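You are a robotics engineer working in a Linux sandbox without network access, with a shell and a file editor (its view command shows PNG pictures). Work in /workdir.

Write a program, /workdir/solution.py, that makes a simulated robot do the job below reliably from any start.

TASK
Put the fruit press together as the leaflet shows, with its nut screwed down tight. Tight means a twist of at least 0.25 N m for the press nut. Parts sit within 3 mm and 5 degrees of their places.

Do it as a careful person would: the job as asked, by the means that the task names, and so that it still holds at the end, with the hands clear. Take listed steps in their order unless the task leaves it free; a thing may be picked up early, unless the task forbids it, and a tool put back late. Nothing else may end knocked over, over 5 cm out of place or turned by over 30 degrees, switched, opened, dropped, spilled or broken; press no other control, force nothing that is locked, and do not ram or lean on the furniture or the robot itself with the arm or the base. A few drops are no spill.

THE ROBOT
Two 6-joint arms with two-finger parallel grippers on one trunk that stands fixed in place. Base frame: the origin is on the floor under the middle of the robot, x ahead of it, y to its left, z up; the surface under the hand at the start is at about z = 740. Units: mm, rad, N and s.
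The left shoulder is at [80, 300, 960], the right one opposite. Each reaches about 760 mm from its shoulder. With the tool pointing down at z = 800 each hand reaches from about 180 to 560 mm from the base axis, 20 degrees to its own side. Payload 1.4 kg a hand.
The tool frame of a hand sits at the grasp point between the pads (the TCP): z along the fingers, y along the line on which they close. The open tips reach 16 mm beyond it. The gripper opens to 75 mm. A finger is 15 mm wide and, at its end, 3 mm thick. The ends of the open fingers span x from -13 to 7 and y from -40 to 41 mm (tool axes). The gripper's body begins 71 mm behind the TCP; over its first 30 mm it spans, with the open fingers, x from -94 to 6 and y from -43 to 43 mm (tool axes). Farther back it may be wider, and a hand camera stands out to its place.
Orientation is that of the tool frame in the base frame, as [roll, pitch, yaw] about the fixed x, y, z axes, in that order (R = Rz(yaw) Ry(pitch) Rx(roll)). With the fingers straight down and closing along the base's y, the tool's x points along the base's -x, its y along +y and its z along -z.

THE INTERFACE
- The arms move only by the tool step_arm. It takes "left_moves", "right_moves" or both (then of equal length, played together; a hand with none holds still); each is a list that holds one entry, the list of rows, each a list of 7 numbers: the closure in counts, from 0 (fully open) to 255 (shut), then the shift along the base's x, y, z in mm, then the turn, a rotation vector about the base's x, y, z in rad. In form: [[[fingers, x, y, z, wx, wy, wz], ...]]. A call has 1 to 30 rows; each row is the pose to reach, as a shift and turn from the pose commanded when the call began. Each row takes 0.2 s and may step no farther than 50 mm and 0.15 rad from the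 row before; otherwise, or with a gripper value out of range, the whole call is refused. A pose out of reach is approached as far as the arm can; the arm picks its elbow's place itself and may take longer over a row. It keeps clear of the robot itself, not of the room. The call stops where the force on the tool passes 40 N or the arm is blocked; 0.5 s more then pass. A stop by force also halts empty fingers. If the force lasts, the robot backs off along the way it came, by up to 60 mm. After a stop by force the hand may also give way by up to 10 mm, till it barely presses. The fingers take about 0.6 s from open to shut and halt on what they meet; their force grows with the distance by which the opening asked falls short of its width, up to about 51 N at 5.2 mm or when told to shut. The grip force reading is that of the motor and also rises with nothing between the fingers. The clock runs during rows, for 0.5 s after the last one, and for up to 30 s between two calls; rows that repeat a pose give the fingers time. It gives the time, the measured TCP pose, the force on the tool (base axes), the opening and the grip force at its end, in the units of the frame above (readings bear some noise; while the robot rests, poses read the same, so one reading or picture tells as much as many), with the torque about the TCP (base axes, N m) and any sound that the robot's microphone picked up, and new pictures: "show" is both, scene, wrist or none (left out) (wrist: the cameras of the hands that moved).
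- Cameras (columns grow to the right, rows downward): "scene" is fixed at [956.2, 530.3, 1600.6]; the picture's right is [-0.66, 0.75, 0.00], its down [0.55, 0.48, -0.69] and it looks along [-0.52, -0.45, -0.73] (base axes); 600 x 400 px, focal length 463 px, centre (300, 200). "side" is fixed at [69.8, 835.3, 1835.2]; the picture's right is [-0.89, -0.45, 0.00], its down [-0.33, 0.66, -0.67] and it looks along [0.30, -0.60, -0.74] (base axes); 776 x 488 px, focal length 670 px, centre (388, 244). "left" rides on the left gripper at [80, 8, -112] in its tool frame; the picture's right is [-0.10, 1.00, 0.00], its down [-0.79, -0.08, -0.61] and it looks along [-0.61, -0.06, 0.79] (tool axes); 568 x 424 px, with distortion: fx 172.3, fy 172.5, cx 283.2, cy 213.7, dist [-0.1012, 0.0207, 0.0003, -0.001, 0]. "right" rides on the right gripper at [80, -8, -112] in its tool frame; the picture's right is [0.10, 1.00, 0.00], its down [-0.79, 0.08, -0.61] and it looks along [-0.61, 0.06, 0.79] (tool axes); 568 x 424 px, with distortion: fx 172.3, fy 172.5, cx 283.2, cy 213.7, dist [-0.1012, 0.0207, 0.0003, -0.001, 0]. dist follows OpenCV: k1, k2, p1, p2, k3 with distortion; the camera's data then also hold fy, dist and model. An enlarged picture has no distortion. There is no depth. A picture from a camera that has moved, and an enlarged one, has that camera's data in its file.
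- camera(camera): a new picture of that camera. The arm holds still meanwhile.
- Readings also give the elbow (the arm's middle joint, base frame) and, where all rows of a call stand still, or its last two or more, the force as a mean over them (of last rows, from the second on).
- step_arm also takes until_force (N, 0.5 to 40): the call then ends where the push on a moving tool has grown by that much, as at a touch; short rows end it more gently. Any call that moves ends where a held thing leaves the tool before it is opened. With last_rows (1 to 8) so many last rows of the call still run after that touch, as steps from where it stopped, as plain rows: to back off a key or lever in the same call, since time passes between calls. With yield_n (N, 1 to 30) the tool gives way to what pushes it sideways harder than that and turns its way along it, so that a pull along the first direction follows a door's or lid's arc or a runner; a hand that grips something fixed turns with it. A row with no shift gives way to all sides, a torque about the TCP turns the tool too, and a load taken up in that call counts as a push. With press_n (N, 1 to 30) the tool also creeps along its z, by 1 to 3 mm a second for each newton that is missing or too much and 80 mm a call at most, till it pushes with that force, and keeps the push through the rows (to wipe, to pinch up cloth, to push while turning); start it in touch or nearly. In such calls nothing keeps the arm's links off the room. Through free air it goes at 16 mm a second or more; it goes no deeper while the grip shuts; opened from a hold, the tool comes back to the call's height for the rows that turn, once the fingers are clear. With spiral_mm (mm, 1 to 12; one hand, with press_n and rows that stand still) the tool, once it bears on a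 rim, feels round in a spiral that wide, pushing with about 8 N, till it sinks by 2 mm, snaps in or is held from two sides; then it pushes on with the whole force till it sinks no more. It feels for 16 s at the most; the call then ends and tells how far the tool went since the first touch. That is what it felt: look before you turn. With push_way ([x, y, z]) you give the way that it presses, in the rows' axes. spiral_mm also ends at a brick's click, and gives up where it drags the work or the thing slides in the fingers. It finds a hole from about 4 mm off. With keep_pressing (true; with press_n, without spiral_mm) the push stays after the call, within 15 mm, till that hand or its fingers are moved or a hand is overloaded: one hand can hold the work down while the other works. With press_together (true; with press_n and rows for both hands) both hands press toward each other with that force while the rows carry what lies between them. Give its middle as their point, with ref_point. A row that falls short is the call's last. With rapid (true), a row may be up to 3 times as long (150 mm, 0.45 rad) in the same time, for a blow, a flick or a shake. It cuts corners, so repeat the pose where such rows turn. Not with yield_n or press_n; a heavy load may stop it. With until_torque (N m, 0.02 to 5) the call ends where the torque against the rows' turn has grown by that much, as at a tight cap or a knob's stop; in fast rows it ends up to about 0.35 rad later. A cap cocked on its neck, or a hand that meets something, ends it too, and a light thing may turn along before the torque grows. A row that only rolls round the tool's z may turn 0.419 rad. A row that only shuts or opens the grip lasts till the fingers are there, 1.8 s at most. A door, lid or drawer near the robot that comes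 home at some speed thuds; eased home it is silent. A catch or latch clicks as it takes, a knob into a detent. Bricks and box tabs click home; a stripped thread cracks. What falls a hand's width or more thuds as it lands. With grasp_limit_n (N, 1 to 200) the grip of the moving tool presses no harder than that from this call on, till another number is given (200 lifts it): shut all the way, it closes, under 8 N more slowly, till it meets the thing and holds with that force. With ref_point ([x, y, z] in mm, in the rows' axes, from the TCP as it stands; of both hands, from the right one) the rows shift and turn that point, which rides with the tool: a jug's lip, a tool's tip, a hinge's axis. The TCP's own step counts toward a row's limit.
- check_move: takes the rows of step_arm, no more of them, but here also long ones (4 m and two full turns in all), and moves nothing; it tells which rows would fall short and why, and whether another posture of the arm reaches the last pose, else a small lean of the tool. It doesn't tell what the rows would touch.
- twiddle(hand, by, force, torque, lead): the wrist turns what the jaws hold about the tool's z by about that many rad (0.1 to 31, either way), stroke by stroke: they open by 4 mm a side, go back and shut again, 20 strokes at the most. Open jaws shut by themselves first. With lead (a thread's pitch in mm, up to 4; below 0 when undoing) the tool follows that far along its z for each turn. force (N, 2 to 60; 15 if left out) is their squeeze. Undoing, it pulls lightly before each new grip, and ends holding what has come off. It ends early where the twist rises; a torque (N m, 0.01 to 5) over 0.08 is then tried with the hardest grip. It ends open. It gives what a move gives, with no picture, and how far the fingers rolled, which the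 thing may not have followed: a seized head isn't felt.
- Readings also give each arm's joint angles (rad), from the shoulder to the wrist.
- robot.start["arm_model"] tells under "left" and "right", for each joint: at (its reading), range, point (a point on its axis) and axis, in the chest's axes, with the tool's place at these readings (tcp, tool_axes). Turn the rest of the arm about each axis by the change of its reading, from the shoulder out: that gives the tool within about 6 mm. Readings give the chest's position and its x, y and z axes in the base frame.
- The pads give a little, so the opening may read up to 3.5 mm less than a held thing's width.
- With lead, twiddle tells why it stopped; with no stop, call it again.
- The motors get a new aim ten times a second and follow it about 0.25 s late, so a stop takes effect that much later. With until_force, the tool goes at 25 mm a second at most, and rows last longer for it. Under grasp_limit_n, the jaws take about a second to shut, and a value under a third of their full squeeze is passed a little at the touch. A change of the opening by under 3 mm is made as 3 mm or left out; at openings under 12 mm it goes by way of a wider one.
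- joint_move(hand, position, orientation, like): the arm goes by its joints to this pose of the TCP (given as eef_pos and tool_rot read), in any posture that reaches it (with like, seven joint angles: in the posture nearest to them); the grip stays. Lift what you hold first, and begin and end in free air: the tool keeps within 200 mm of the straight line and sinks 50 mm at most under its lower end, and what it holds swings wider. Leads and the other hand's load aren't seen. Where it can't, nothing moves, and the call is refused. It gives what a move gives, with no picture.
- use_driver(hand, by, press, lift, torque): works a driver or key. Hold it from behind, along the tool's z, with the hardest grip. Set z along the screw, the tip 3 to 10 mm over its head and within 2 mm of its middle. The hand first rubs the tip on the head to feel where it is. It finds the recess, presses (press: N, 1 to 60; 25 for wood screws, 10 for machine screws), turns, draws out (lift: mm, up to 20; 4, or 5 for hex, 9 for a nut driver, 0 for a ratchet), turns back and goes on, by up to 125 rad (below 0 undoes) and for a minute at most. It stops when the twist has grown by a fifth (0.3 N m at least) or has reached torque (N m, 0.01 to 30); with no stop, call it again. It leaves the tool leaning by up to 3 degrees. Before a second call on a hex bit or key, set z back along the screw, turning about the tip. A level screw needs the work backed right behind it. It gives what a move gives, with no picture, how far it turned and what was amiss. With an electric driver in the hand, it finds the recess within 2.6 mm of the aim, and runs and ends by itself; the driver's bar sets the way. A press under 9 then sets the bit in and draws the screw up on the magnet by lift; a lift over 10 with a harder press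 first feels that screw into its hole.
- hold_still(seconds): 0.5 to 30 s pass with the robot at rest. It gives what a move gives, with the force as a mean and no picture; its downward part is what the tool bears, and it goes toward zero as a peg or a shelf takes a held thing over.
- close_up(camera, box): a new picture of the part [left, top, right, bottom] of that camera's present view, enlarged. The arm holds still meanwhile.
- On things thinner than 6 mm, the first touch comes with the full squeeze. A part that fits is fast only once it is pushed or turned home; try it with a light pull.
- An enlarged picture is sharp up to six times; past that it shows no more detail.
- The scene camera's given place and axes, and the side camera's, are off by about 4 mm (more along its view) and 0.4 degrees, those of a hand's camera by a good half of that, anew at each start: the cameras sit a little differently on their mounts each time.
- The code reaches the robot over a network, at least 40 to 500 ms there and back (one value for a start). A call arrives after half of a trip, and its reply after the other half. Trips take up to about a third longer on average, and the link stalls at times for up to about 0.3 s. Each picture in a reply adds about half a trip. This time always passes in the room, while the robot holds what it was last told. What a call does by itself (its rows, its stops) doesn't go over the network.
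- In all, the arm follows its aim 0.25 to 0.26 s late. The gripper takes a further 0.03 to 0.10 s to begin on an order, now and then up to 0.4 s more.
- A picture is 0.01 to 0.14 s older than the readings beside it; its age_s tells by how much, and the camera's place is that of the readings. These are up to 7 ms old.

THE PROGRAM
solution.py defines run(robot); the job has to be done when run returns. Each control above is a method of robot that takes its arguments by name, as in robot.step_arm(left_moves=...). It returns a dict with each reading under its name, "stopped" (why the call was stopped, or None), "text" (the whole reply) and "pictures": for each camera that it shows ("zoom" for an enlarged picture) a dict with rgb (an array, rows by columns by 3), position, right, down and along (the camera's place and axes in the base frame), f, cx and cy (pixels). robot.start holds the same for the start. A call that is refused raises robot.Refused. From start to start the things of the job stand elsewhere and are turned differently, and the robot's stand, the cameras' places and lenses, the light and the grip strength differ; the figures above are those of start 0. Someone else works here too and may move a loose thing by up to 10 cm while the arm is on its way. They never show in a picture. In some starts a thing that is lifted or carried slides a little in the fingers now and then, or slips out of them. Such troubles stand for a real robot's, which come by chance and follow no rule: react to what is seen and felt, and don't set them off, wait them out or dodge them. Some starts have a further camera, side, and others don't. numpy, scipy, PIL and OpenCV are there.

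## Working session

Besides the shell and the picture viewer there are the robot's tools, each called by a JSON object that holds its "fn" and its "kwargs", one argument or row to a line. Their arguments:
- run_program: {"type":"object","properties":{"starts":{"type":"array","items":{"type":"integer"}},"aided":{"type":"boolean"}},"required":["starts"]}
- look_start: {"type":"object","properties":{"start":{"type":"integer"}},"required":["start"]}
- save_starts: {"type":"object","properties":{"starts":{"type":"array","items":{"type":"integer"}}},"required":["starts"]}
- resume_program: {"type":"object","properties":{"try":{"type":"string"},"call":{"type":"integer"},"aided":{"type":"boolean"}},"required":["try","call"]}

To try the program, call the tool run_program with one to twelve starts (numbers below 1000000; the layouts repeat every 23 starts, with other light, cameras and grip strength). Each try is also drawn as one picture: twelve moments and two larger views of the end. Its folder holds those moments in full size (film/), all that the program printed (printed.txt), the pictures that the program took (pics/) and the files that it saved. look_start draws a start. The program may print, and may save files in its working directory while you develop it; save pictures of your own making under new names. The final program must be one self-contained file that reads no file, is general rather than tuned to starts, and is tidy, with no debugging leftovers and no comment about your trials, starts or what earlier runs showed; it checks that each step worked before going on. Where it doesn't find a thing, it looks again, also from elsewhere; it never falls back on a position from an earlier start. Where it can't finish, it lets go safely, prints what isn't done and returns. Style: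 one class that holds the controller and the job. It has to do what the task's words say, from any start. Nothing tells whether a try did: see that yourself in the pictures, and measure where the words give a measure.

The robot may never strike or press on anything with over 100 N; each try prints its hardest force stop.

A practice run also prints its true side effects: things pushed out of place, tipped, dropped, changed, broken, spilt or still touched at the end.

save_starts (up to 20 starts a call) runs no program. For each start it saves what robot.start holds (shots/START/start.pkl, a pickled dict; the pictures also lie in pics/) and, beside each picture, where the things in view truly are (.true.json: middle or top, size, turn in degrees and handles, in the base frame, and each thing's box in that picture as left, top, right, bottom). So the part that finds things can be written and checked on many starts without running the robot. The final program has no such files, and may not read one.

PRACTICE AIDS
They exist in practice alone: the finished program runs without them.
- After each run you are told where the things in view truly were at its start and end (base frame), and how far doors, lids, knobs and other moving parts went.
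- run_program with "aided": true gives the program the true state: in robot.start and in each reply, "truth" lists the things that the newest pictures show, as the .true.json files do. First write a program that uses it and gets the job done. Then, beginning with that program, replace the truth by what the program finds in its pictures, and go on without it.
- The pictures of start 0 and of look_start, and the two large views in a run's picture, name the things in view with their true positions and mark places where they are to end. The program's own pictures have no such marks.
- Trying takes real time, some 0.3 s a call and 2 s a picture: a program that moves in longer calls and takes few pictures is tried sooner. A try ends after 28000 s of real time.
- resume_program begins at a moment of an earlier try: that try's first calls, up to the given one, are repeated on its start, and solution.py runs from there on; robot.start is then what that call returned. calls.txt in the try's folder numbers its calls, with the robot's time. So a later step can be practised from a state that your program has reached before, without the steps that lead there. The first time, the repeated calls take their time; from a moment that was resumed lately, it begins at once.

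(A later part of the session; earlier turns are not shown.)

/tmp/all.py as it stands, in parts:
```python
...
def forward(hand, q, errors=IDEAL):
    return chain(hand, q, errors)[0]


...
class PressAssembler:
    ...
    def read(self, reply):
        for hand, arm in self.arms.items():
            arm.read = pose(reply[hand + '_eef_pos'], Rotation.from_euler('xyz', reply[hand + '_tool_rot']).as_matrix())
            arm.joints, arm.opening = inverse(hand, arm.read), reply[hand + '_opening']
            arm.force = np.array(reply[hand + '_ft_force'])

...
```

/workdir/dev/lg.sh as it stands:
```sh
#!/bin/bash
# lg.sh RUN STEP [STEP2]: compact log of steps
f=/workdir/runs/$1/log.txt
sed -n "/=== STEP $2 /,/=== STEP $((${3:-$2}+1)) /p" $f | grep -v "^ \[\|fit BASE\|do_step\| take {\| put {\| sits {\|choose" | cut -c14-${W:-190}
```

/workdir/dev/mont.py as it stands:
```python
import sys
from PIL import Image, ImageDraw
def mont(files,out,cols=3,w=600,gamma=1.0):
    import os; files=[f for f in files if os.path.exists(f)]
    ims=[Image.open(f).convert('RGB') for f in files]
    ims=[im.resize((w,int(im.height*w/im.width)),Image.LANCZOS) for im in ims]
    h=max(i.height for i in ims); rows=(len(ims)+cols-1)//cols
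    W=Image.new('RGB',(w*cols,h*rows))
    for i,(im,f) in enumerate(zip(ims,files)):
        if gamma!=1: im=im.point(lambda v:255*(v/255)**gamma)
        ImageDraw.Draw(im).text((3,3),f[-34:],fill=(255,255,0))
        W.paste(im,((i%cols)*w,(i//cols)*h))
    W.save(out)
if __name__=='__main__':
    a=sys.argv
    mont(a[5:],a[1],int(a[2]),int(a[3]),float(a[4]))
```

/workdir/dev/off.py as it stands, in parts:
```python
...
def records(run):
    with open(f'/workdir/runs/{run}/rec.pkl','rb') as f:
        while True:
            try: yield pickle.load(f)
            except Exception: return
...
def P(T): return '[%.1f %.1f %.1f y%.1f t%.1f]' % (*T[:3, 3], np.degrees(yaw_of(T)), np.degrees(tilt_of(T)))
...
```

```bash
cd /workdir; python dev/mont.py pics/m014.png 3 600 1 runs/019_start5/film/04_63s.png runs/019_start5/film/05_100s.png runs/019_start5/film/07_134s.png runs/019_start5/film/10_202s.png runs/019_start5/film/11_218s.png runs/019_start5/fits/015_STRAINER.jpg; cat > /tmp/a.py <<'E'
exec(open('/workdir/dev/off.py').read())
for r in records('019_start5'):
    if r[0]=='move' and r[1]=='left':
        _,h,q0,qs,q,aim,joints,F,M,load,kw=r
        print(len(qs),'aim',aim,'read',joints,P(forward(h,joints)))
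E
python /tmp/a.py | sed -n 7,40p
```

```text
4 aim [ 0.85 -0.18  1.73  1.41  0.03  0.01] read [ 0.85 -0.17  1.72  1.4   0.02  0.01] [203.1 467.1 1040.9 y-130.8 t169.1]
20 aim [-0.34  0.52  1.    1.25  0.03  0.  ] read [-0.34  0.5   1.03  1.24  0.03  0.  ] [471.4 160.6 1023.2 y161.0 t158.6]
27 aim [ 0.76 -0.16  2.58  0.71 -0.25 -1.7 ] read [ 0.72 -0.15  2.52  0.74 -0.23 -1.63] [210.1 438.1 840.9 y127.5 t166.6]
3 aim [ 0.76 -0.13  2.61  0.65 -0.25 -1.66] read [ 0.72 -0.13  2.56  0.68 -0.24 -1.61] [207.6 434.2 828.7 y128.7 t166.2]
2 aim [ 0.76 -0.16  2.62  0.65 -0.25 -1.67] read [ 0.72 -0.15  2.57  0.68 -0.24 -1.6 ] [209.2 435.7 832.2 y128.7 t166.0]
2 aim [ 0.77 -0.13  2.62  0.64 -0.26 -1.67] read [ 0.72 -0.13  2.57  0.67 -0.24 -1.6 ] [206.4 434.0 827.4 y129.0 t166.1]
2 aim [ 0.77 -0.15  2.63  0.64 -0.26 -1.68] read [ 0.73 -0.15  2.58  0.66 -0.24 -1.61] [206.2 434.4 829.1 y128.7 t166.0]
2 aim [ 0.78 -0.12  2.64  0.64 -0.26 -1.69] read [ 0.73 -0.13  2.59  0.66 -0.24 -1.62] [202.3 431.5 824.0 y129.1 t165.9]
1 aim [ 0.78 -0.15  2.64  0.64 -0.26 -1.69] read [ 0.74 -0.15  2.6   0.66 -0.24 -1.63] [202.5 433.1 825.8 y128.5 t165.9]
4 aim [ 0.79 -0.01  2.71  0.47 -0.26 -1.69] read [ 0.74 -0.1   2.61  0.61 -0.24 -1.62] [202.1 433.6 815.1 y129.0 t166.0]
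3 aim [ 0.79  0.    2.72  0.44 -0.26 -1.7 ] read [ 0.74 -0.11  2.61  0.61 -0.24 -1.61] [200.4 432.3 814.6 y129.7 t166.0]
3 aim [ 0.79  0.01  2.72  0.44 -0.26 -1.7 ] read [ 0.74 -0.1   2.61  0.61 -0.24 -1.61] [200.9 432.9 814.6 y129.8 t166.0]
3 aim [ 0.79  0.02  2.72  0.43 -0.26 -1.7 ] read [ 0.74 -0.1   2.6   0.62 -0.24 -1.61] [201.7 433.5 815.3 y129.8 t166.0]
3 aim [ 0.79  0.02  2.72  0.43 -0.26 -1.7 ] read [ 0.74 -0.1   2.61  0.61 -0.24 -1.61] [201.2 432.5 814.8 y129.8 t166.0]
3 aim [ 0.79  0.03  2.72  0.43 -0.26 -1.7 ] read [ 0.74 -0.1   2.61  0.62 -0.24 -1.6 ] [200.6 432.7 814.6 y130.4 t166.0]
3 aim [ 0.79  0.03  2.72  0.43 -0.26 -1.7 ] read [ 0.74 -0.1   2.6   0.63 -0.25 -1.61] [200.2 430.8 815.6 y130.1 t165.7]
4 aim [ 0.78 -0.16  2.57  0.75 -0.26 -1.65] read [ 0.74 -0.2   2.43  0.9  -0.25 -1.57] [208.0 436.5 869.7 y132.1 t165.8]
23 aim [ 0.74 -0.14  2.64  0.64  0.27  1.51] read [ 0.72 -0.15  2.46  0.87  0.25  1.57] [206.3 426.0 854.6 y-49.7 t165.4]
4 aim [ 0.73 -0.14  2.67  0.59  0.28  1.49] read [ 0.72 -0.15  2.48  0.83  0.26  1.55] [206.7 428.2 850.6 y-50.6 t165.0]
4 aim [ 0.73 -0.14  2.67  0.59  0.29  1.49] read [ 0.71 -0.16  2.48  0.84  0.27  1.55] [205.8 427.5 851.7 y-50.7 t164.5]
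4 aim [ 0.73 -0.12  2.67  0.59  0.29  1.49] read [ 0.72 -0.15  2.48  0.84  0.27  1.55] [203.6 427.4 849.7 y-50.9 t164.5]
3 aim [ 0.72 -0.15  2.67  0.59  0.3   1.49] read [ 0.72 -0.16  2.48  0.83  0.27  1.54] [205.5 429.4 851.0 y-51.0 t164.5]
4 aim [ 0.72 -0.13  2.67  0.59  0.3   1.49] read [ 0.71 -0.15  2.48  0.83  0.28  1.54] [203.8 427.9 849.4 y-51.4 t163.9]
3 aim [ 0.72 -0.15  2.67  0.59  0.3   1.49] read [ 0.71 -0.16  2.48  0.83  0.28  1.54] [205.3 429.9 852.6 y-51.1 t163.9]
4 aim [ 0.73 -0.21  2.44  0.94  0.29  1.5 ] read [ 0.71 -0.17  2.25  1.12  0.28  1.56] [211.8 435.9 907.4 y-50.9 t163.6]
8 aim [ 0.47 -0.06  2.61  0.72  0.56  1.79] read [ 0.48 -0.09  2.43  0.95  0.53  1.81] [204.1 428.7 856.9 y-51.7 t148.5]
4 aim [ 0.46 -0.05  2.63  0.68  0.56  1.79] read [ 0.48 -0.09  2.45  0.92  0.53  1.81] [204.8 428.8 852.3 y-51.2 t148.6]
4 aim [ 0.45 -0.05  2.63  0.68  0.56  1.79] read [ 0.47 -0.09  2.46  0.92  0.54  1.82] [204.5 427.8 851.2 y-51.3 t148.2]
3 aim [ 0.45 -0.05  2.63  0.68  0.56  1.79] read [ 0.47 -0.09  2.46  0.92  0.54  1.82] [204.0 426.4 851.3 y-52.0 t148.2]
3 aim [ 0.44 -0.05  2.63  0.68  0.56  1.79] read [ 0.46 -0.09  2.45  0.92  0.54  1.82] [206.1 425.9 852.6 y-52.2 t148.2]
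4 aim [ 0.44 -0.04  2.63  0.68  0.56  1.79] read [ 0.45 -0.08  2.46  0.92  0.54  1.82] [206.0 425.5 850.8 y-52.4 t147.9]
3 aim [ 0.43 -0.06  2.63  0.68  0.56  1.79] read [ 0.45 -0.09  2.46  0.91  0.54  1.81] [207.6 426.4 851.2 y-52.5 t148.2]
4 aim [ 0.45 -0.14  2.41  1.02  0.56  1.78] read [ 0.46 -0.11  2.23  1.19  0.54  1.82] [218.1 432.2 907.6 y-53.3 t147.7]
7 aim [ 0.43 -0.09  2.62  0.73  0.56  1.79] read [ 0.45 -0.1   2.43  0.96  0.54  1.82] [208.6 426.3 860.6 y-52.4 t148.2]
```

View /workdir/pics/m014.png

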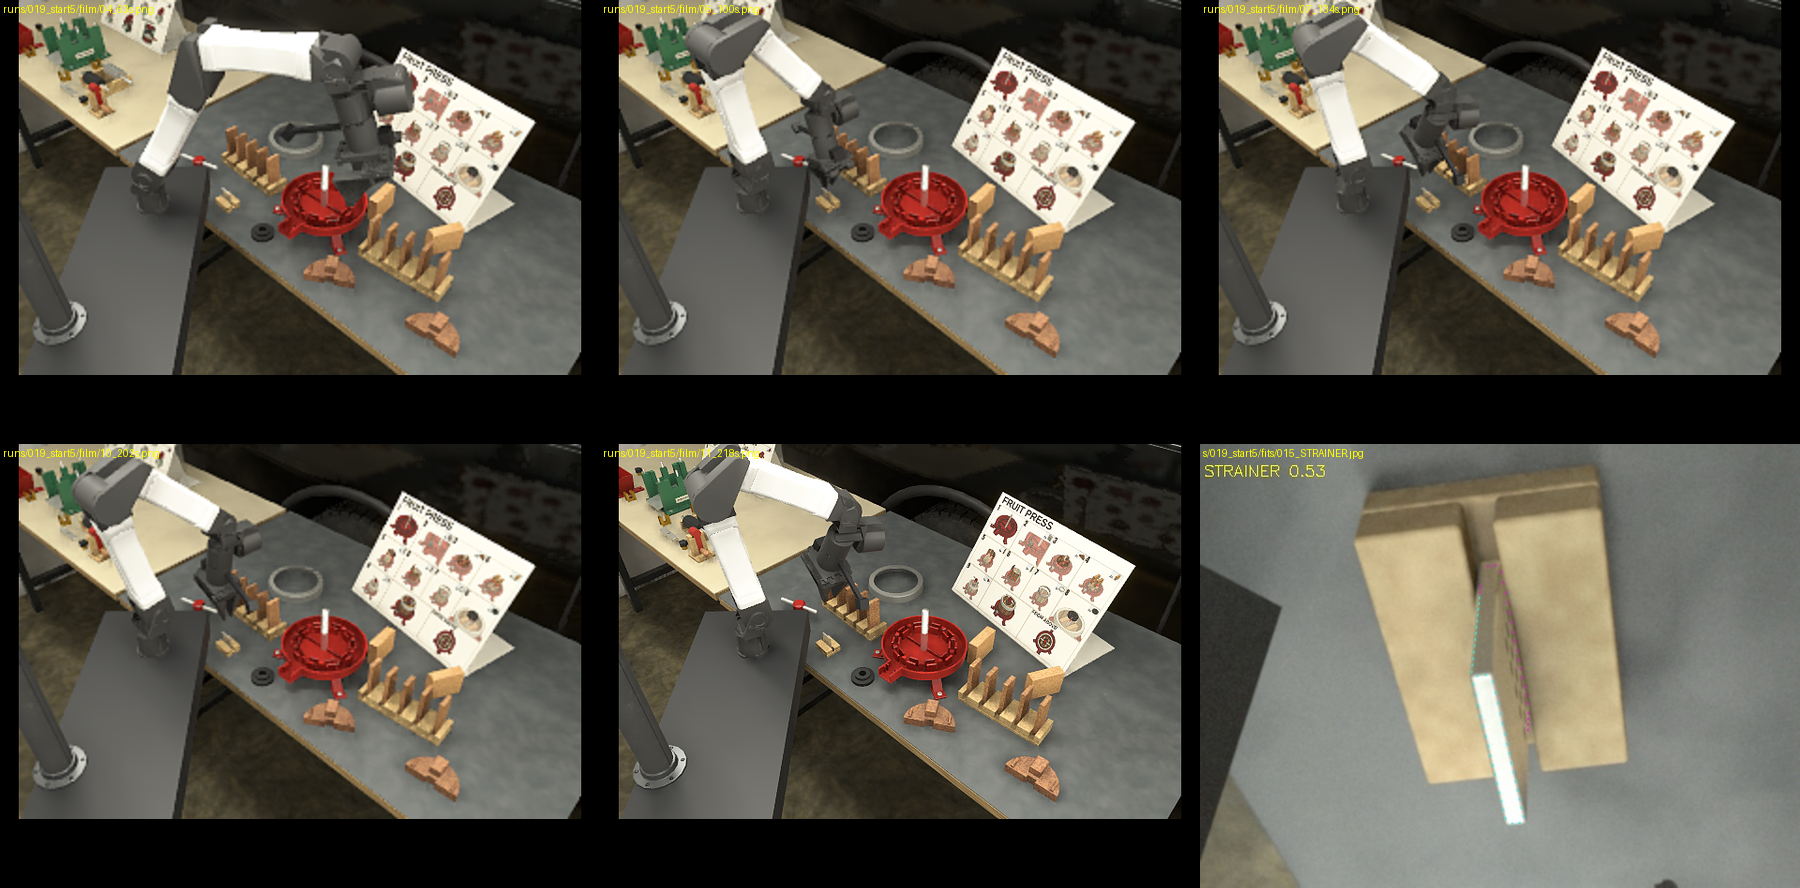

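```bash
cd /workdir; W=200 dev/lg.sh 019_start2 9 | head -90
```

```text
 === STEP 9 after call 287
   -> {stave right merit 4.03 w10 lean 35 pad [ 0.  0. 87.] [552.9 -272.0 748.0 y91.2 t0.0] -> [0.0 -67.2 46.1 y90.0 t0.0]}
   travel right [546.1 -272.1 880.8 y-178.8 t145.0]
    . call 288 r 9 miss [ 0.52 -1.67  1.48] F [-0.2 -0.4 -1.3] open 24.1
   fit STAVE (v68) sup 0.59 n 91 [-0.0 -1.9 1.0 | -0.6 -0.1 0.5] [552.9 -273.8 749.0 y91.7 t0.6] TRUE-EST [-2.8   2.31 -0.95] yaw -89.0 tilt 0
   . call 290 r 1 miss [ 0.83 -0.76  1.  ] F [ 0.3 -0.4  0.7] open 24.1
   . call 291 r 4 miss [-0.49 -0.67 -1.66] F [0.8 0.4 1.3] open 24.1
   . call 293 r 4 miss [-0.56 -0.01 -1.28] F [-0.2  1.  -2.3] open 9.2
   travel right [568.0 -66.9 916.4 y-180.0 t145.0]
    . call 294 r 16 miss [-1.75  2.3   1.77] F [-1.1 -1.1  0.3] open 8.9
   examine_hold right
    fit STAVE (v69 v70) sup 0.41 n 92 [-1.6 0.6 -0.1 | 0.5 -0.6 -0.5] [571.6 -64.2 822.6 y89.8 t0.6] TRUE-EST [-1.39  0.72 -3.62] yaw -90.0 tilt 1
    fit STAVE (v69 v70) sup 0.54 n 97 [4.0 0.9 -2.5 | 0.4 -0.7 -0.4] [577.1 -64.0 820.2 y89.9 t0.6] TRUE-EST [-6.84  0.44 -1.16] yaw -90.0 tilt 1
    fit STAVE (v69 v70) sup 0.39 n 83 [-19.6 0.0 19.4 | 0.2 9.4 0.0] [553.5 -64.9 842.0 y90.2 t9.8] TRUE-EST [  7.97   1.07 -22.31] yaw -90.0 tilt 1
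   . call 297 r 1 miss [ 1.62 -0.31  0.43] F [4.  1.9 0.4] open 8.9
   . call 298 r 1 miss [ 0.93 -0.28  2.04] F [3.3 1.4 0. ] open 8.9
   . call 299 r 1 miss [-0.78  0.   -1.51] F [ 2.5  0.9 -0.5] open 8.9
   . call 300 r 1 miss [-0.01 -1.51 -2.39] F [ 2.7  1.9 -0.1] open 8.9
   . call 301 r 1 miss [-0.63  0.18 -2.47] F [-0.3  0.  -0.9] open 8.9
   . call 302 r 1 miss [-0.13 -0.6  -2.24] F [ 0.5  0.9 -0.7] open 8.9
   . call 303 r 1 miss [-0.1  -0.36  0.37] F [-2.9 -1.7 -0.2] open 8.9
   lower right [575.1 -66.9 786.1 y90.0 t0.0] 24.00
    . call 304 r 3 miss [1.4  1.1  5.54] F [3.1 1.  1.1] open 8.9
    jiggle right [565.2 -67.0 899.6 y-179.3 t145.8] 3 3
     . call 306 r 31 miss [  1.4   -1.19 -10.33] F [-2.2 -1.5 -2.2] open 8.9
    . call 307 r 2 miss [1.64 0.04 3.6 ] F [ 3.1  1.8 -0.8] open 8.9
    -> True
   leave right
    . call 308 r 1 miss [ 0.27 -0.13 -1.14] F [-2.4 -1.3 -0.5] open 8.9
    . call 310 r 4 miss [ 0.18 -0.29 -5.  ] F [ 0.  -0.2 -0.9] open 18.9
   fit STAVE (v71 v72) sup 0.61 n 142 [-1.2 -0.7 0.7 | -0.2 -2.9 0.0] [575.6 -67.5 787.4 y89.8 t3.2] TRUE-EST [-2.82  0.37 -2.34] yaw -90.0 tilt 0
   -> False
   -> {stave right merit 4.03 w10 lean 35 pad [ 0.  0. 87.] [575.6 -67.5 787.4 y-90.2 t3.2] -> [0.0 -67.2 46.1 y-90.0 t0.0]}
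   travel right [563.7 -67.2 919.7 y179.9 t141.9]
    . call 313 r 6 miss [-1.45  1.99  4.96] F [-1.8 -1.5 -0.5] open 24.1
   fit STAVE (v73) sup 0.76 n 74 [-0.7 -0.1 0.6 | 0.1 -0.1 0.3] [574.8 -67.6 788.0 y-89.9 t3.2] TRUE-EST [-2.05  0.52 -2.91] yaw -90.0 tilt 0
   . call 315 r 2 miss [-0.67  1.75  3.26] F [1.6 1.7 0.9] open 24.1
   . call 316 r 4 miss [-1.9   2.   -0.22] F [-2.7 -1.6  0.3] open 24.1
   . call 317 r 1 miss [-2.35  1.08 -3.32] F [-2.1 -0.6  0. ] open 24.1
   . call 318 r 1 miss [-1.    0.12 -1.29] F [4.2 3.2 0.5] open 24.1
   . call 320 r 1 miss [ 0.3  -1.52 -2.15] F [-0.7 -0.8 -1.8] open 8.9
   travel right [568.2 -66.9 917.1 y-180.0 t144.7]
    . call 321 r 23 miss [0.14 1.07 1.16] F [-4.4 -2.7 -0.9] open 8.9
   examine_hold right
    fit STAVE (v74 v75) sup 0.43 n 84 [-1.5 0.1 0.3 | 0.1 1.0 0.1] [574.0 -65.2 824.2 y-89.8 t0.8] TRUE-EST [-1.71  0.29 -2.22] yaw -90.0 tilt 3
    fit STAVE (v74 v75) sup 0.45 n 87 [-2.0 0.2 0.7 | 0.1 1.7 0.2] [573.5 -65.2 824.6 y-89.7 t1.5] TRUE-EST [-1.76  0.22 -2.58] yaw -90.0 tilt 3
    fit STAVE (v74 v75) sup 0.48 n 112 [-8.1 -0.3 7.4 | -0.0 4.7 -0.1] [567.4 -65.6 831.3 y-89.9 t4.5] TRUE-EST [ 1.71  0.55 -9.18] yaw -90.0 tilt 3
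   . call 324 r 2 miss [ 0.97 -1.56  2.78] F [2.5 2.  0.1] open 8.9
   . call 325 r 1 miss [ 0.6  -1.48  5.6 ] F [2.  2.3 4.8] open 8.9
   . call 326 r 1 miss [ 0.52 -1.43  4.63] F [-3.7 -2.2  4.3] open 8.9
   . call 327 r 1 miss [ 1.03 -2.45  4.97] F [-0.2  0.8  4.2] open 8.9
   . call 328 r 1 miss [ 0.65 -1.11  5.06] F [-0.6 -0.2  4.9] open 8.9
   . call 329 r 1 miss [ 0.86 -1.43  4.88] F [-0.5  0.   5.7] open 8.9
   . call 330 r 1 miss [ 0.58 -1.04  4.65] F [-5.6 -3.4  4. ] open 8.9
   TROUBLE the right hand does not get to its aim
  recover {stave right merit 4.03 w10 lean 35 pad [ 0.  0. 87.] [575.6 -67.5 787.4 y-90.2 t3.2] -> [0.0 -67.2 46.1 y-90.0 t0.0]}
   . call 331 r 2 miss [ 0.91 -1.91 -4.73] F [-1.4 -1.4 -1. ] open 8.9
    travel right [564.8 -67.0 910.3 y180.0 t136.9]
     . call 332 r 7 miss [-1.65  2.12 -7.61] F [-0.8 -0.2  0.2] open 8.9
    examine_hold right
     fit STAVE (v76 v77) sup 0.41 n 85 [1.2 0.1 -0.6 | 0.0 0.7 -0.2] [575.1 -66.4 815.3 y-90.6 t1.8] TRUE-EST [ 1.48  0.2  -8.28] yaw -90.0 tilt 4
     fit STAVE (v76 v77) sup 0.42 n 83 [4.0 0.1 -2.8 | 0.1 -0.9 -0.1] [577.9 -66.4 813.1 y-90.5 t3.3] TRUE-EST [ 0.03  0.19 -6.06] yaw -90.0 tilt 4
     fit STAVE (v76 v77) sup 0.49 n 107 [-1.4 -0.0 2.5 | 0.2 -3.9 -0.2] [572.5 -66.5 818.4 y-90.6 t6.4] TRUE-EST [  8.03   0.46 -11.09] yaw -90.0 tilt 4
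    . call 335 r 2 miss [-2.59  0.63  2.39] F [-4.8 -2.6  2.4] open 8.9
    . call 336 r 1 miss [-2.5   0.4   2.39] F [-6.  -2.4  2.4] open 8.9
    . call 337 r 1 miss [-2.26  0.41  2.47] F [-4.3 -1.9  3.5] open 8.9
    . call 338 r 1 miss [-2.04  0.38  2.65] F [-3.5 -1.4  3.8] open 8.9
    . call 339 r 1 miss [-2.12  0.23  2.56] F [-2.6 -1.1  5.1] open 8.9
    . call 340 r 1 miss [-2.01  0.11  2.36] F [-4.9 -0.8  4.6] open 8.9
    . call 341 r 1 miss [-1.92  0.12  6.16] F [-2.7 -0.7  8.4] open 8.9
    . call 342 r 1 miss [-1.94  0.12  5.97] F [-3.2 -0.4 10.5] open 8.9
    . call 343 r 1 miss [-1.83  0.11  5.97] F [-3.4  0.2  8.9] open 8.9
    . call 344 r 1 miss [-1.74  0.11  5.87] F [-3.4 -1.5  8.6] open 8.9
    . call 345 r 1 miss [-1.51  0.03  5.83] F [-2.7  0.3 10.5] open 8.9
    . call 346 r 1 miss [-1.42 -0.01  5.74] F [-4.  -0.5 10.6] open 8.9
    TROUBLE the right hand does not get to its aim
 Traceback (most recent call last):
plan)
^^^^^
ion.py", line 1634, in outer
inner(self, *a, **kw)
~~~~~^^^^^^^^^^^^^^^^
ion.py", line 1383, in put
o(hand, tool_at(plan.shifts[-1]), arm.hold[:3, 3], 1.0)
~^^^^^^^^^^^^^^^^^^^^^^^^^^^^^^^^^^^^^^^^^^^^^^^^^^^^^^
ion.py", line 912, in servo
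timeError(f'the {hand} hand does not get to its aim')
 the right hand does not get to its aim

ng of the above exception, another exception occurred:
```

```bash
cd /workdir; W=200 dev/lg.sh 019_start3 10 | head -110
```

```text
 === STEP 10 after call 301
   -> {stave left merit 3.98 w10 lean 25 pad [ 0.  0. 86.] [518.7 324.5 748.0 y88.7 t0.0] -> [-0.0 67.2 46.1 y90.0 t0.0]}
   travel left [513.1 324.6 881.2 y178.7 t155.0]
    park right
     . call 302 r 23 miss [ 0.33 -2.01  4.39] F [ 1.4 -0.8  0.7] open 19.2
    . call 303 l 16 miss [-3.16 -0.07 -3.97] F [-3.2 -0.4  0.6] open 24.0
   fit STAVE (v72) sup 0.52 n 101 [-3.3 1.3 0.8 | -0.2 0.1 -0.9] [515.4 325.8 748.8 y87.8 t0.2] TRUE-EST [ 2.47 -0.95 -0.78] yaw -91.0 tilt 0
   . call 305 l 4 miss [0.02 2.02 0.28] F [ 0.4 -0.3  1.5] open 24.0
   . call 306 l 1 miss [-0.03  1.01 -0.11] F [-0.3  0.4 -0.2] open 24.0
   . call 308 l 4 miss [ 0.    0.21 -1.03] F [ 0.5  0.3 -1. ] open 9.0
   travel left [513.1 15.8 915.2 y-180.0 t154.8]
    . call 309 l 20 miss [ 1.89 -1.93  6.31] F [-1.9  1.6 -0.4] open 9.0
   examine_hold left
    fit STAVE (v73 v74) sup 0.69 n 98 [0.2 0.1 -1.1 | 0.1 0.1 -0.1] [521.4 13.4 827.2 y89.6 t0.6] TRUE-EST [ 1.11  1.37 -1.22] yaw -90.0 tilt 1
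    fit STAVE (v73 v74) sup 0.69 n 113 [0.3 0.0 -1.2 | 0.1 0.1 -0.2] [521.4 13.4 827.1 y89.5 t0.6] TRUE-EST [ 1.05  1.36 -1.13] yaw -90.0 tilt 1
    fit STAVE (v73 v74) sup 0.74 n 120 [-9.7 0.2 9.0 | 0.1 11.4 0.4] [511.5 13.6 837.3 y90.2 t10.7] TRUE-EST [  1.22   1.18 -10.44] yaw -90.0 tilt 1
   . call 312 l 4 miss [-2.64  0.08  1.93] F [ 3.  -2.2 -1.3] open 9.0
   . call 313 l 1 miss [-2.52 -0.49  0.95] F [ 1.8 -2.1  4.1] open 9.0
   . call 314 l 1 miss [-2.45  0.18  0.65] F [-0.4  0.5  4.1] open 9.0
   . call 315 l 1 miss [-2.35  0.19  4.25] F [-0.9 -1.9  7.6] open 9.0
   . call 316 l 1 miss [-2.27  0.15  4.15] F [-1.2 -0.2  6.4] open 9.0
   . call 317 l 1 miss [-2.13 -0.21  4.17] F [-1.3 -0.5  5.9] open 9.0
   . call 318 l 1 miss [-2.04 -0.02  4.07] F [-1.7  0.   7.4] open 9.0
   . call 319 l 1 miss [-2.05 -0.12  4.07] F [-2.6 -0.7  8.1] open 9.0
   . call 320 l 1 miss [-1.81 -0.06  3.92] F [-1.6 -1.3  8.7] open 9.0
   lower left [519.0 15.8 786.1 y90.0 t0.0] 24.00
    . call 321 l 4 miss [-1.41 -0.5  14.25] F [-4.3  0.  11.8] open 9.0
    jiggle left [506.0 15.8 894.4 y179.5 t143.4] 3 3
     . call 323 l 31 miss [-2.39 -0.75  2.36] F [-1.6  0.1  8.3] open 9.0
    jiggle left [506.0 15.8 894.8 y179.5 t143.4] 7 3
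     . call 325 l 45 miss [-2.1  -0.4   2.23] F [-0.2 -1.4  7.4] open 9.0
    jiggle left [506.0 15.8 895.0 y179.5 t143.4] 11 4
     . call 327 l 59 miss [-2.66 -1.02  1.6 ] F [-2.3  1.5  5.1] open 9.0
    jiggle left [506.0 15.8 894.6 y179.5 t143.4] 5 8
     . call 329 l 38 miss [-3.17 -0.62  0.48] F [-2.6  0.6 11.4] open 9.0
    -> False
   . call 330 l 1 miss [-1.42 -0.11 -1.65] F [-2.2  0.5  1.7] open 9.0
   examine_hold left
    fit STAVE (v75 v76) sup 0.61 n 143 [0.8 0.3 -0.7 | -0.1 -1.7 -0.0] [517.9 16.3 813.8 y89.9 t1.5] TRUE-EST [ 3.38  0.86 -9.76] yaw -91.0 tilt 11
    fit STAVE (v75 v76) sup 0.59 n 136 [1.4 0.4 -0.9 | 0.1 -2.5 -0.0] [518.5 16.3 813.5 y89.9 t2.3] TRUE-EST [ 3.46  0.91 -9.49] yaw -91.0 tilt 11
    fit STAVE (v75 v76) sup 0.60 n 151 [1.1 0.4 -0.8 | 0.2 -2.5 -0.0] [518.2 16.4 813.7 y89.9 t2.3] TRUE-EST [ 3.75  1.   -9.61] yaw -91.0 tilt 11
   . call 333 l 1 miss [-0.93  0.5   3.24] F [-5.9  2.1  6.2] open 9.0
   . call 334 l 1 miss [-0.7   0.44  3.54] F [-5.9  2.6  5.5] open 9.0
   . call 335 l 1 miss [-0.67  0.48  3.45] F [-2.9  0.4  6.9] open 9.0
   . call 336 l 1 miss [-0.67  0.49  3.45] F [-2.8  1.2  7.1] open 9.0
   . call 337 l 1 miss [-0.57  0.49  3.35] F [-4.8  0.6  7.5] open 9.0
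   . call 338 l 1 miss [-0.6   0.34  3.25] F [-5.8  2.6  6.9] open 9.0
   lower left [519.0 15.9 786.1 y90.0 t0.0] 24.00
    . call 339 l 3 miss [-0.56  0.09 13.58] F [-7.8  2.1 12.9] open 9.0
    jiggle left [507.7 15.5 894.8 y179.5 t145.1] 3 3
     . call 341 l 31 miss [-0.97  0.62  2.23] F [-6.2  1.9  7.2] open 9.0
    jiggle left [507.7 15.5 895.0 y179.5 t145.1] 7 3
     . call 343 l 45 miss [-0.64  0.82  2.38] F [-2.4  0.3  8.7] open 9.0
    jiggle left [507.7 15.5 895.4 y179.5 t145.1] 11 4
     . call 345 l 59 miss [-0.41  1.14  1.8 ] F [-4.4  2.8  7.4] open 9.0
    jiggle left [507.7 15.5 895.2 y179.5 t145.1] 5 8
     . call 347 l 38 miss [-2.34 -0.83  0.6 ] F [-2.7  0.4 12. ] open 9.0
    -> False
   . call 348 l 1 miss [ 0.11  0.53 -1.9 ] F [-0.4 -1.8  5.1] open 9.0
   examine_hold left
    fit STAVE (v77 v78) sup 0.59 n 121 [-0.4 0.2 0.0 | 0.5 -0.3 -0.2] [518.5 16.5 814.4 y89.9 t0.8] TRUE-EST [ 3.7   1.15 -9.39] yaw -91.0 tilt 9
    fit STAVE (v77 v78) sup 0.60 n 122 [-0.5 0.2 0.1 | 0.5 -0.4 -0.2] [518.4 16.5 814.5 y89.9 t0.8] TRUE-EST [ 3.83  1.15 -9.45] yaw -91.0 tilt 9
    fit STAVE (v77 v78) sup 0.56 n 102 [-1.3 0.3 0.3 | 0.1 2.2 0.7] [517.6 16.6 814.7 y90.8 t2.3] TRUE-EST [ 2.37  0.73 -9.66] yaw -91.0 tilt 9
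   . call 351 l 1 miss [-0.58  0.43  3.85] F [-1.3 -1.3  8.9] open 9.0
   . call 352 l 1 miss [-0.74  0.69  3.76] F [-2.9  0.1  7.4] open 9.0
   . call 353 l 1 miss [-0.82  0.67  3.27] F [-5.9  3.5  7.3] open 9.0
   . call 354 l 1 miss [-0.65  0.69  3.47] F [-4.5  1.1  8.1] open 9.0
   . call 355 l 1 miss [-0.65  0.69  3.37] F [-3.7  0.8  9.6] open 9.0
   . call 356 l 1 miss [-0.64  0.56  3.25] F [-7.7  4.3  8. ] open 9.0
   lower left [519.1 15.9 786.1 y90.0 t0.0] 24.00
    . call 357 l 3 miss [-0.28  0.06 13.87] F [-5.3  0.1 14.1] open 9.0
    jiggle left [508.6 16.0 895.1 y-180.0 t145.4] 3 3
     . call 359 l 31 miss [-1.23  0.05  2.22] F [-5.3  2.5  8.1] open 9.0
    jiggle left [508.6 16.0 895.3 y-180.0 t145.4] 7 3
     . call 361 l 45 miss [-0.26  1.    2.24] F [-2.7  0.7  8.9] open 9.0
    jiggle left [508.6 16.0 895.6 y-180.0 t145.4] 11 4
     . call 363 l 59 miss [-1.94 -1.29  1.7 ] F [-6.8  4.3  8. ] open 9.0
    jiggle left [508.6 16.0 895.3 y-180.0 t145.4] 5 8
     . call 365 l 38 miss [-1.91 -0.26  0.77] F [-2.7  0.1 15.4] open 9.0
    -> False
   . call 366 l 1 miss [ 0.06  0.92 -2.1 ] F [-5.3  4.3  5.3] open 9.0
   TROUBLE the stave does not go into its place
  recover {stave left merit 3.98 w10 lean 25 pad [ 0.  0. 86.] [518.7 324.5 748.0 y88.7 t0.0] -> [-0.0 67.2 46.1 y90.0 t0.0]}
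   . call 367 l 2 miss [-0.2  -0.34 -9.11] F [-4.4  3.8  1. ] open 9.0
    travel left [508.3 324.8 868.2 y178.7 t145.4]
     . call 368 l 18 miss [ 6.83  8.76 -7.24] F [-0.1  1.4  7.3] open 9.0
    examine_hold left
     fit STAVE (v79) sup 0.61 n 60 [-0.7 0.3 -0.3 | 0.3 0.0 -0.2] [524.8 333.6 776.5 y89.8 t0.5] TRUE-EST [ 5.49 -0.26 -6.45] yaw -91.0 tilt 9
     fit STAVE (v79) sup 0.62 n 58 [-1.6 0.5 0.5 | 0.3 0.5 0.0] [523.9 333.7 777.3 y90.0 t0.4] TRUE-EST [ 6.   -0.39 -7.25] yaw -91.0 tilt 9
     fit STAVE (v79) sup 0.59 n 50 [-2.4 0.6 1.6 | 0.3 -0.5 -0.2] [523.2 333.9 778.3 y89.9 t1.0] TRUE-EST [ 7.67 -0.51 -8.32] yaw -91.0 tilt 9
    . call 370 l 2 miss [7.3  8.01 0.85] F [-0.9  1.3  5.3] open 9.0
    . call 371 l 1 miss [7.27 7.71 1.06] F [-1.9  1.2  4.7] open 9.0
    . call 372 l 1 miss [6.69 0.03 0.08] F [0.3 0.8 1.6] open 9.0
    . call 373 l 1 miss [ 6.31 -0.17 -0.15] F [-1.6  1.6  1.4] open 9.0
    . call 374 l 1 miss [6.   0.27 0.05] F [ 0.9 -0.7  0.9] open 9.0
    . call 375 l 1 miss [5.89 0.63 0.16] F [1.1 0.4 1.1] open 9.0
    . call 376 l 1 miss [ -6.1   -0.93 -12.93] F [-0.6  0.6  0.8] open 9.0
    . call 377 l 2 miss [-6.56  0.09 -9.71] F [ 3.4  0.4 -1. ] open 9.0
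    . call 378 l 2 miss [-6.64 -0.5  -9.31] F [ 0.7  1.3 -2.3] open 9.0
    . call 379 l 2 miss [-5.54  1.34 -5.68] F [ 3.2  0.7 -1.2] open 9.0
    . call 380 l 1 miss [-5.39  0.19 -5.68] F [-0.3  0.4 -2.7] open 9.0
    . call 381 l 1 miss [-4.34  0.16 -4.07] F [-1.   1.7 -2. ] open 9.0
    TROUBLE the left hand does not get to its aim
 Traceback (most recent call last):
plan)
^^^^^
ion.py", line 1634, in outer
inner(self, *a, **kw)
~~~~~^^^^^^^^^^^^^^^^
ion.py", line 1389, in put
```

```bash
cd /workdir; python dev/mont.py pics/m015.png 3 640 1 runs/019_start3/fits/073_STAVE.jpg runs/019_start3/fits/074_STAVE.jpg runs/019_start3/fits/072_STAVE.jpg runs/019_start2/fits/069_STAVE.jpg runs/019_start2/fits/070_STAVE.jpg runs/019_start2/fits/068_STAVE.jpg runs/019_start2/fits/071_STAVE.jpg runs/019_start2/fits/072_STAVE.jpg runs/019_start2/fits/073_STAVE.jpg
```

```text
(no output)
```

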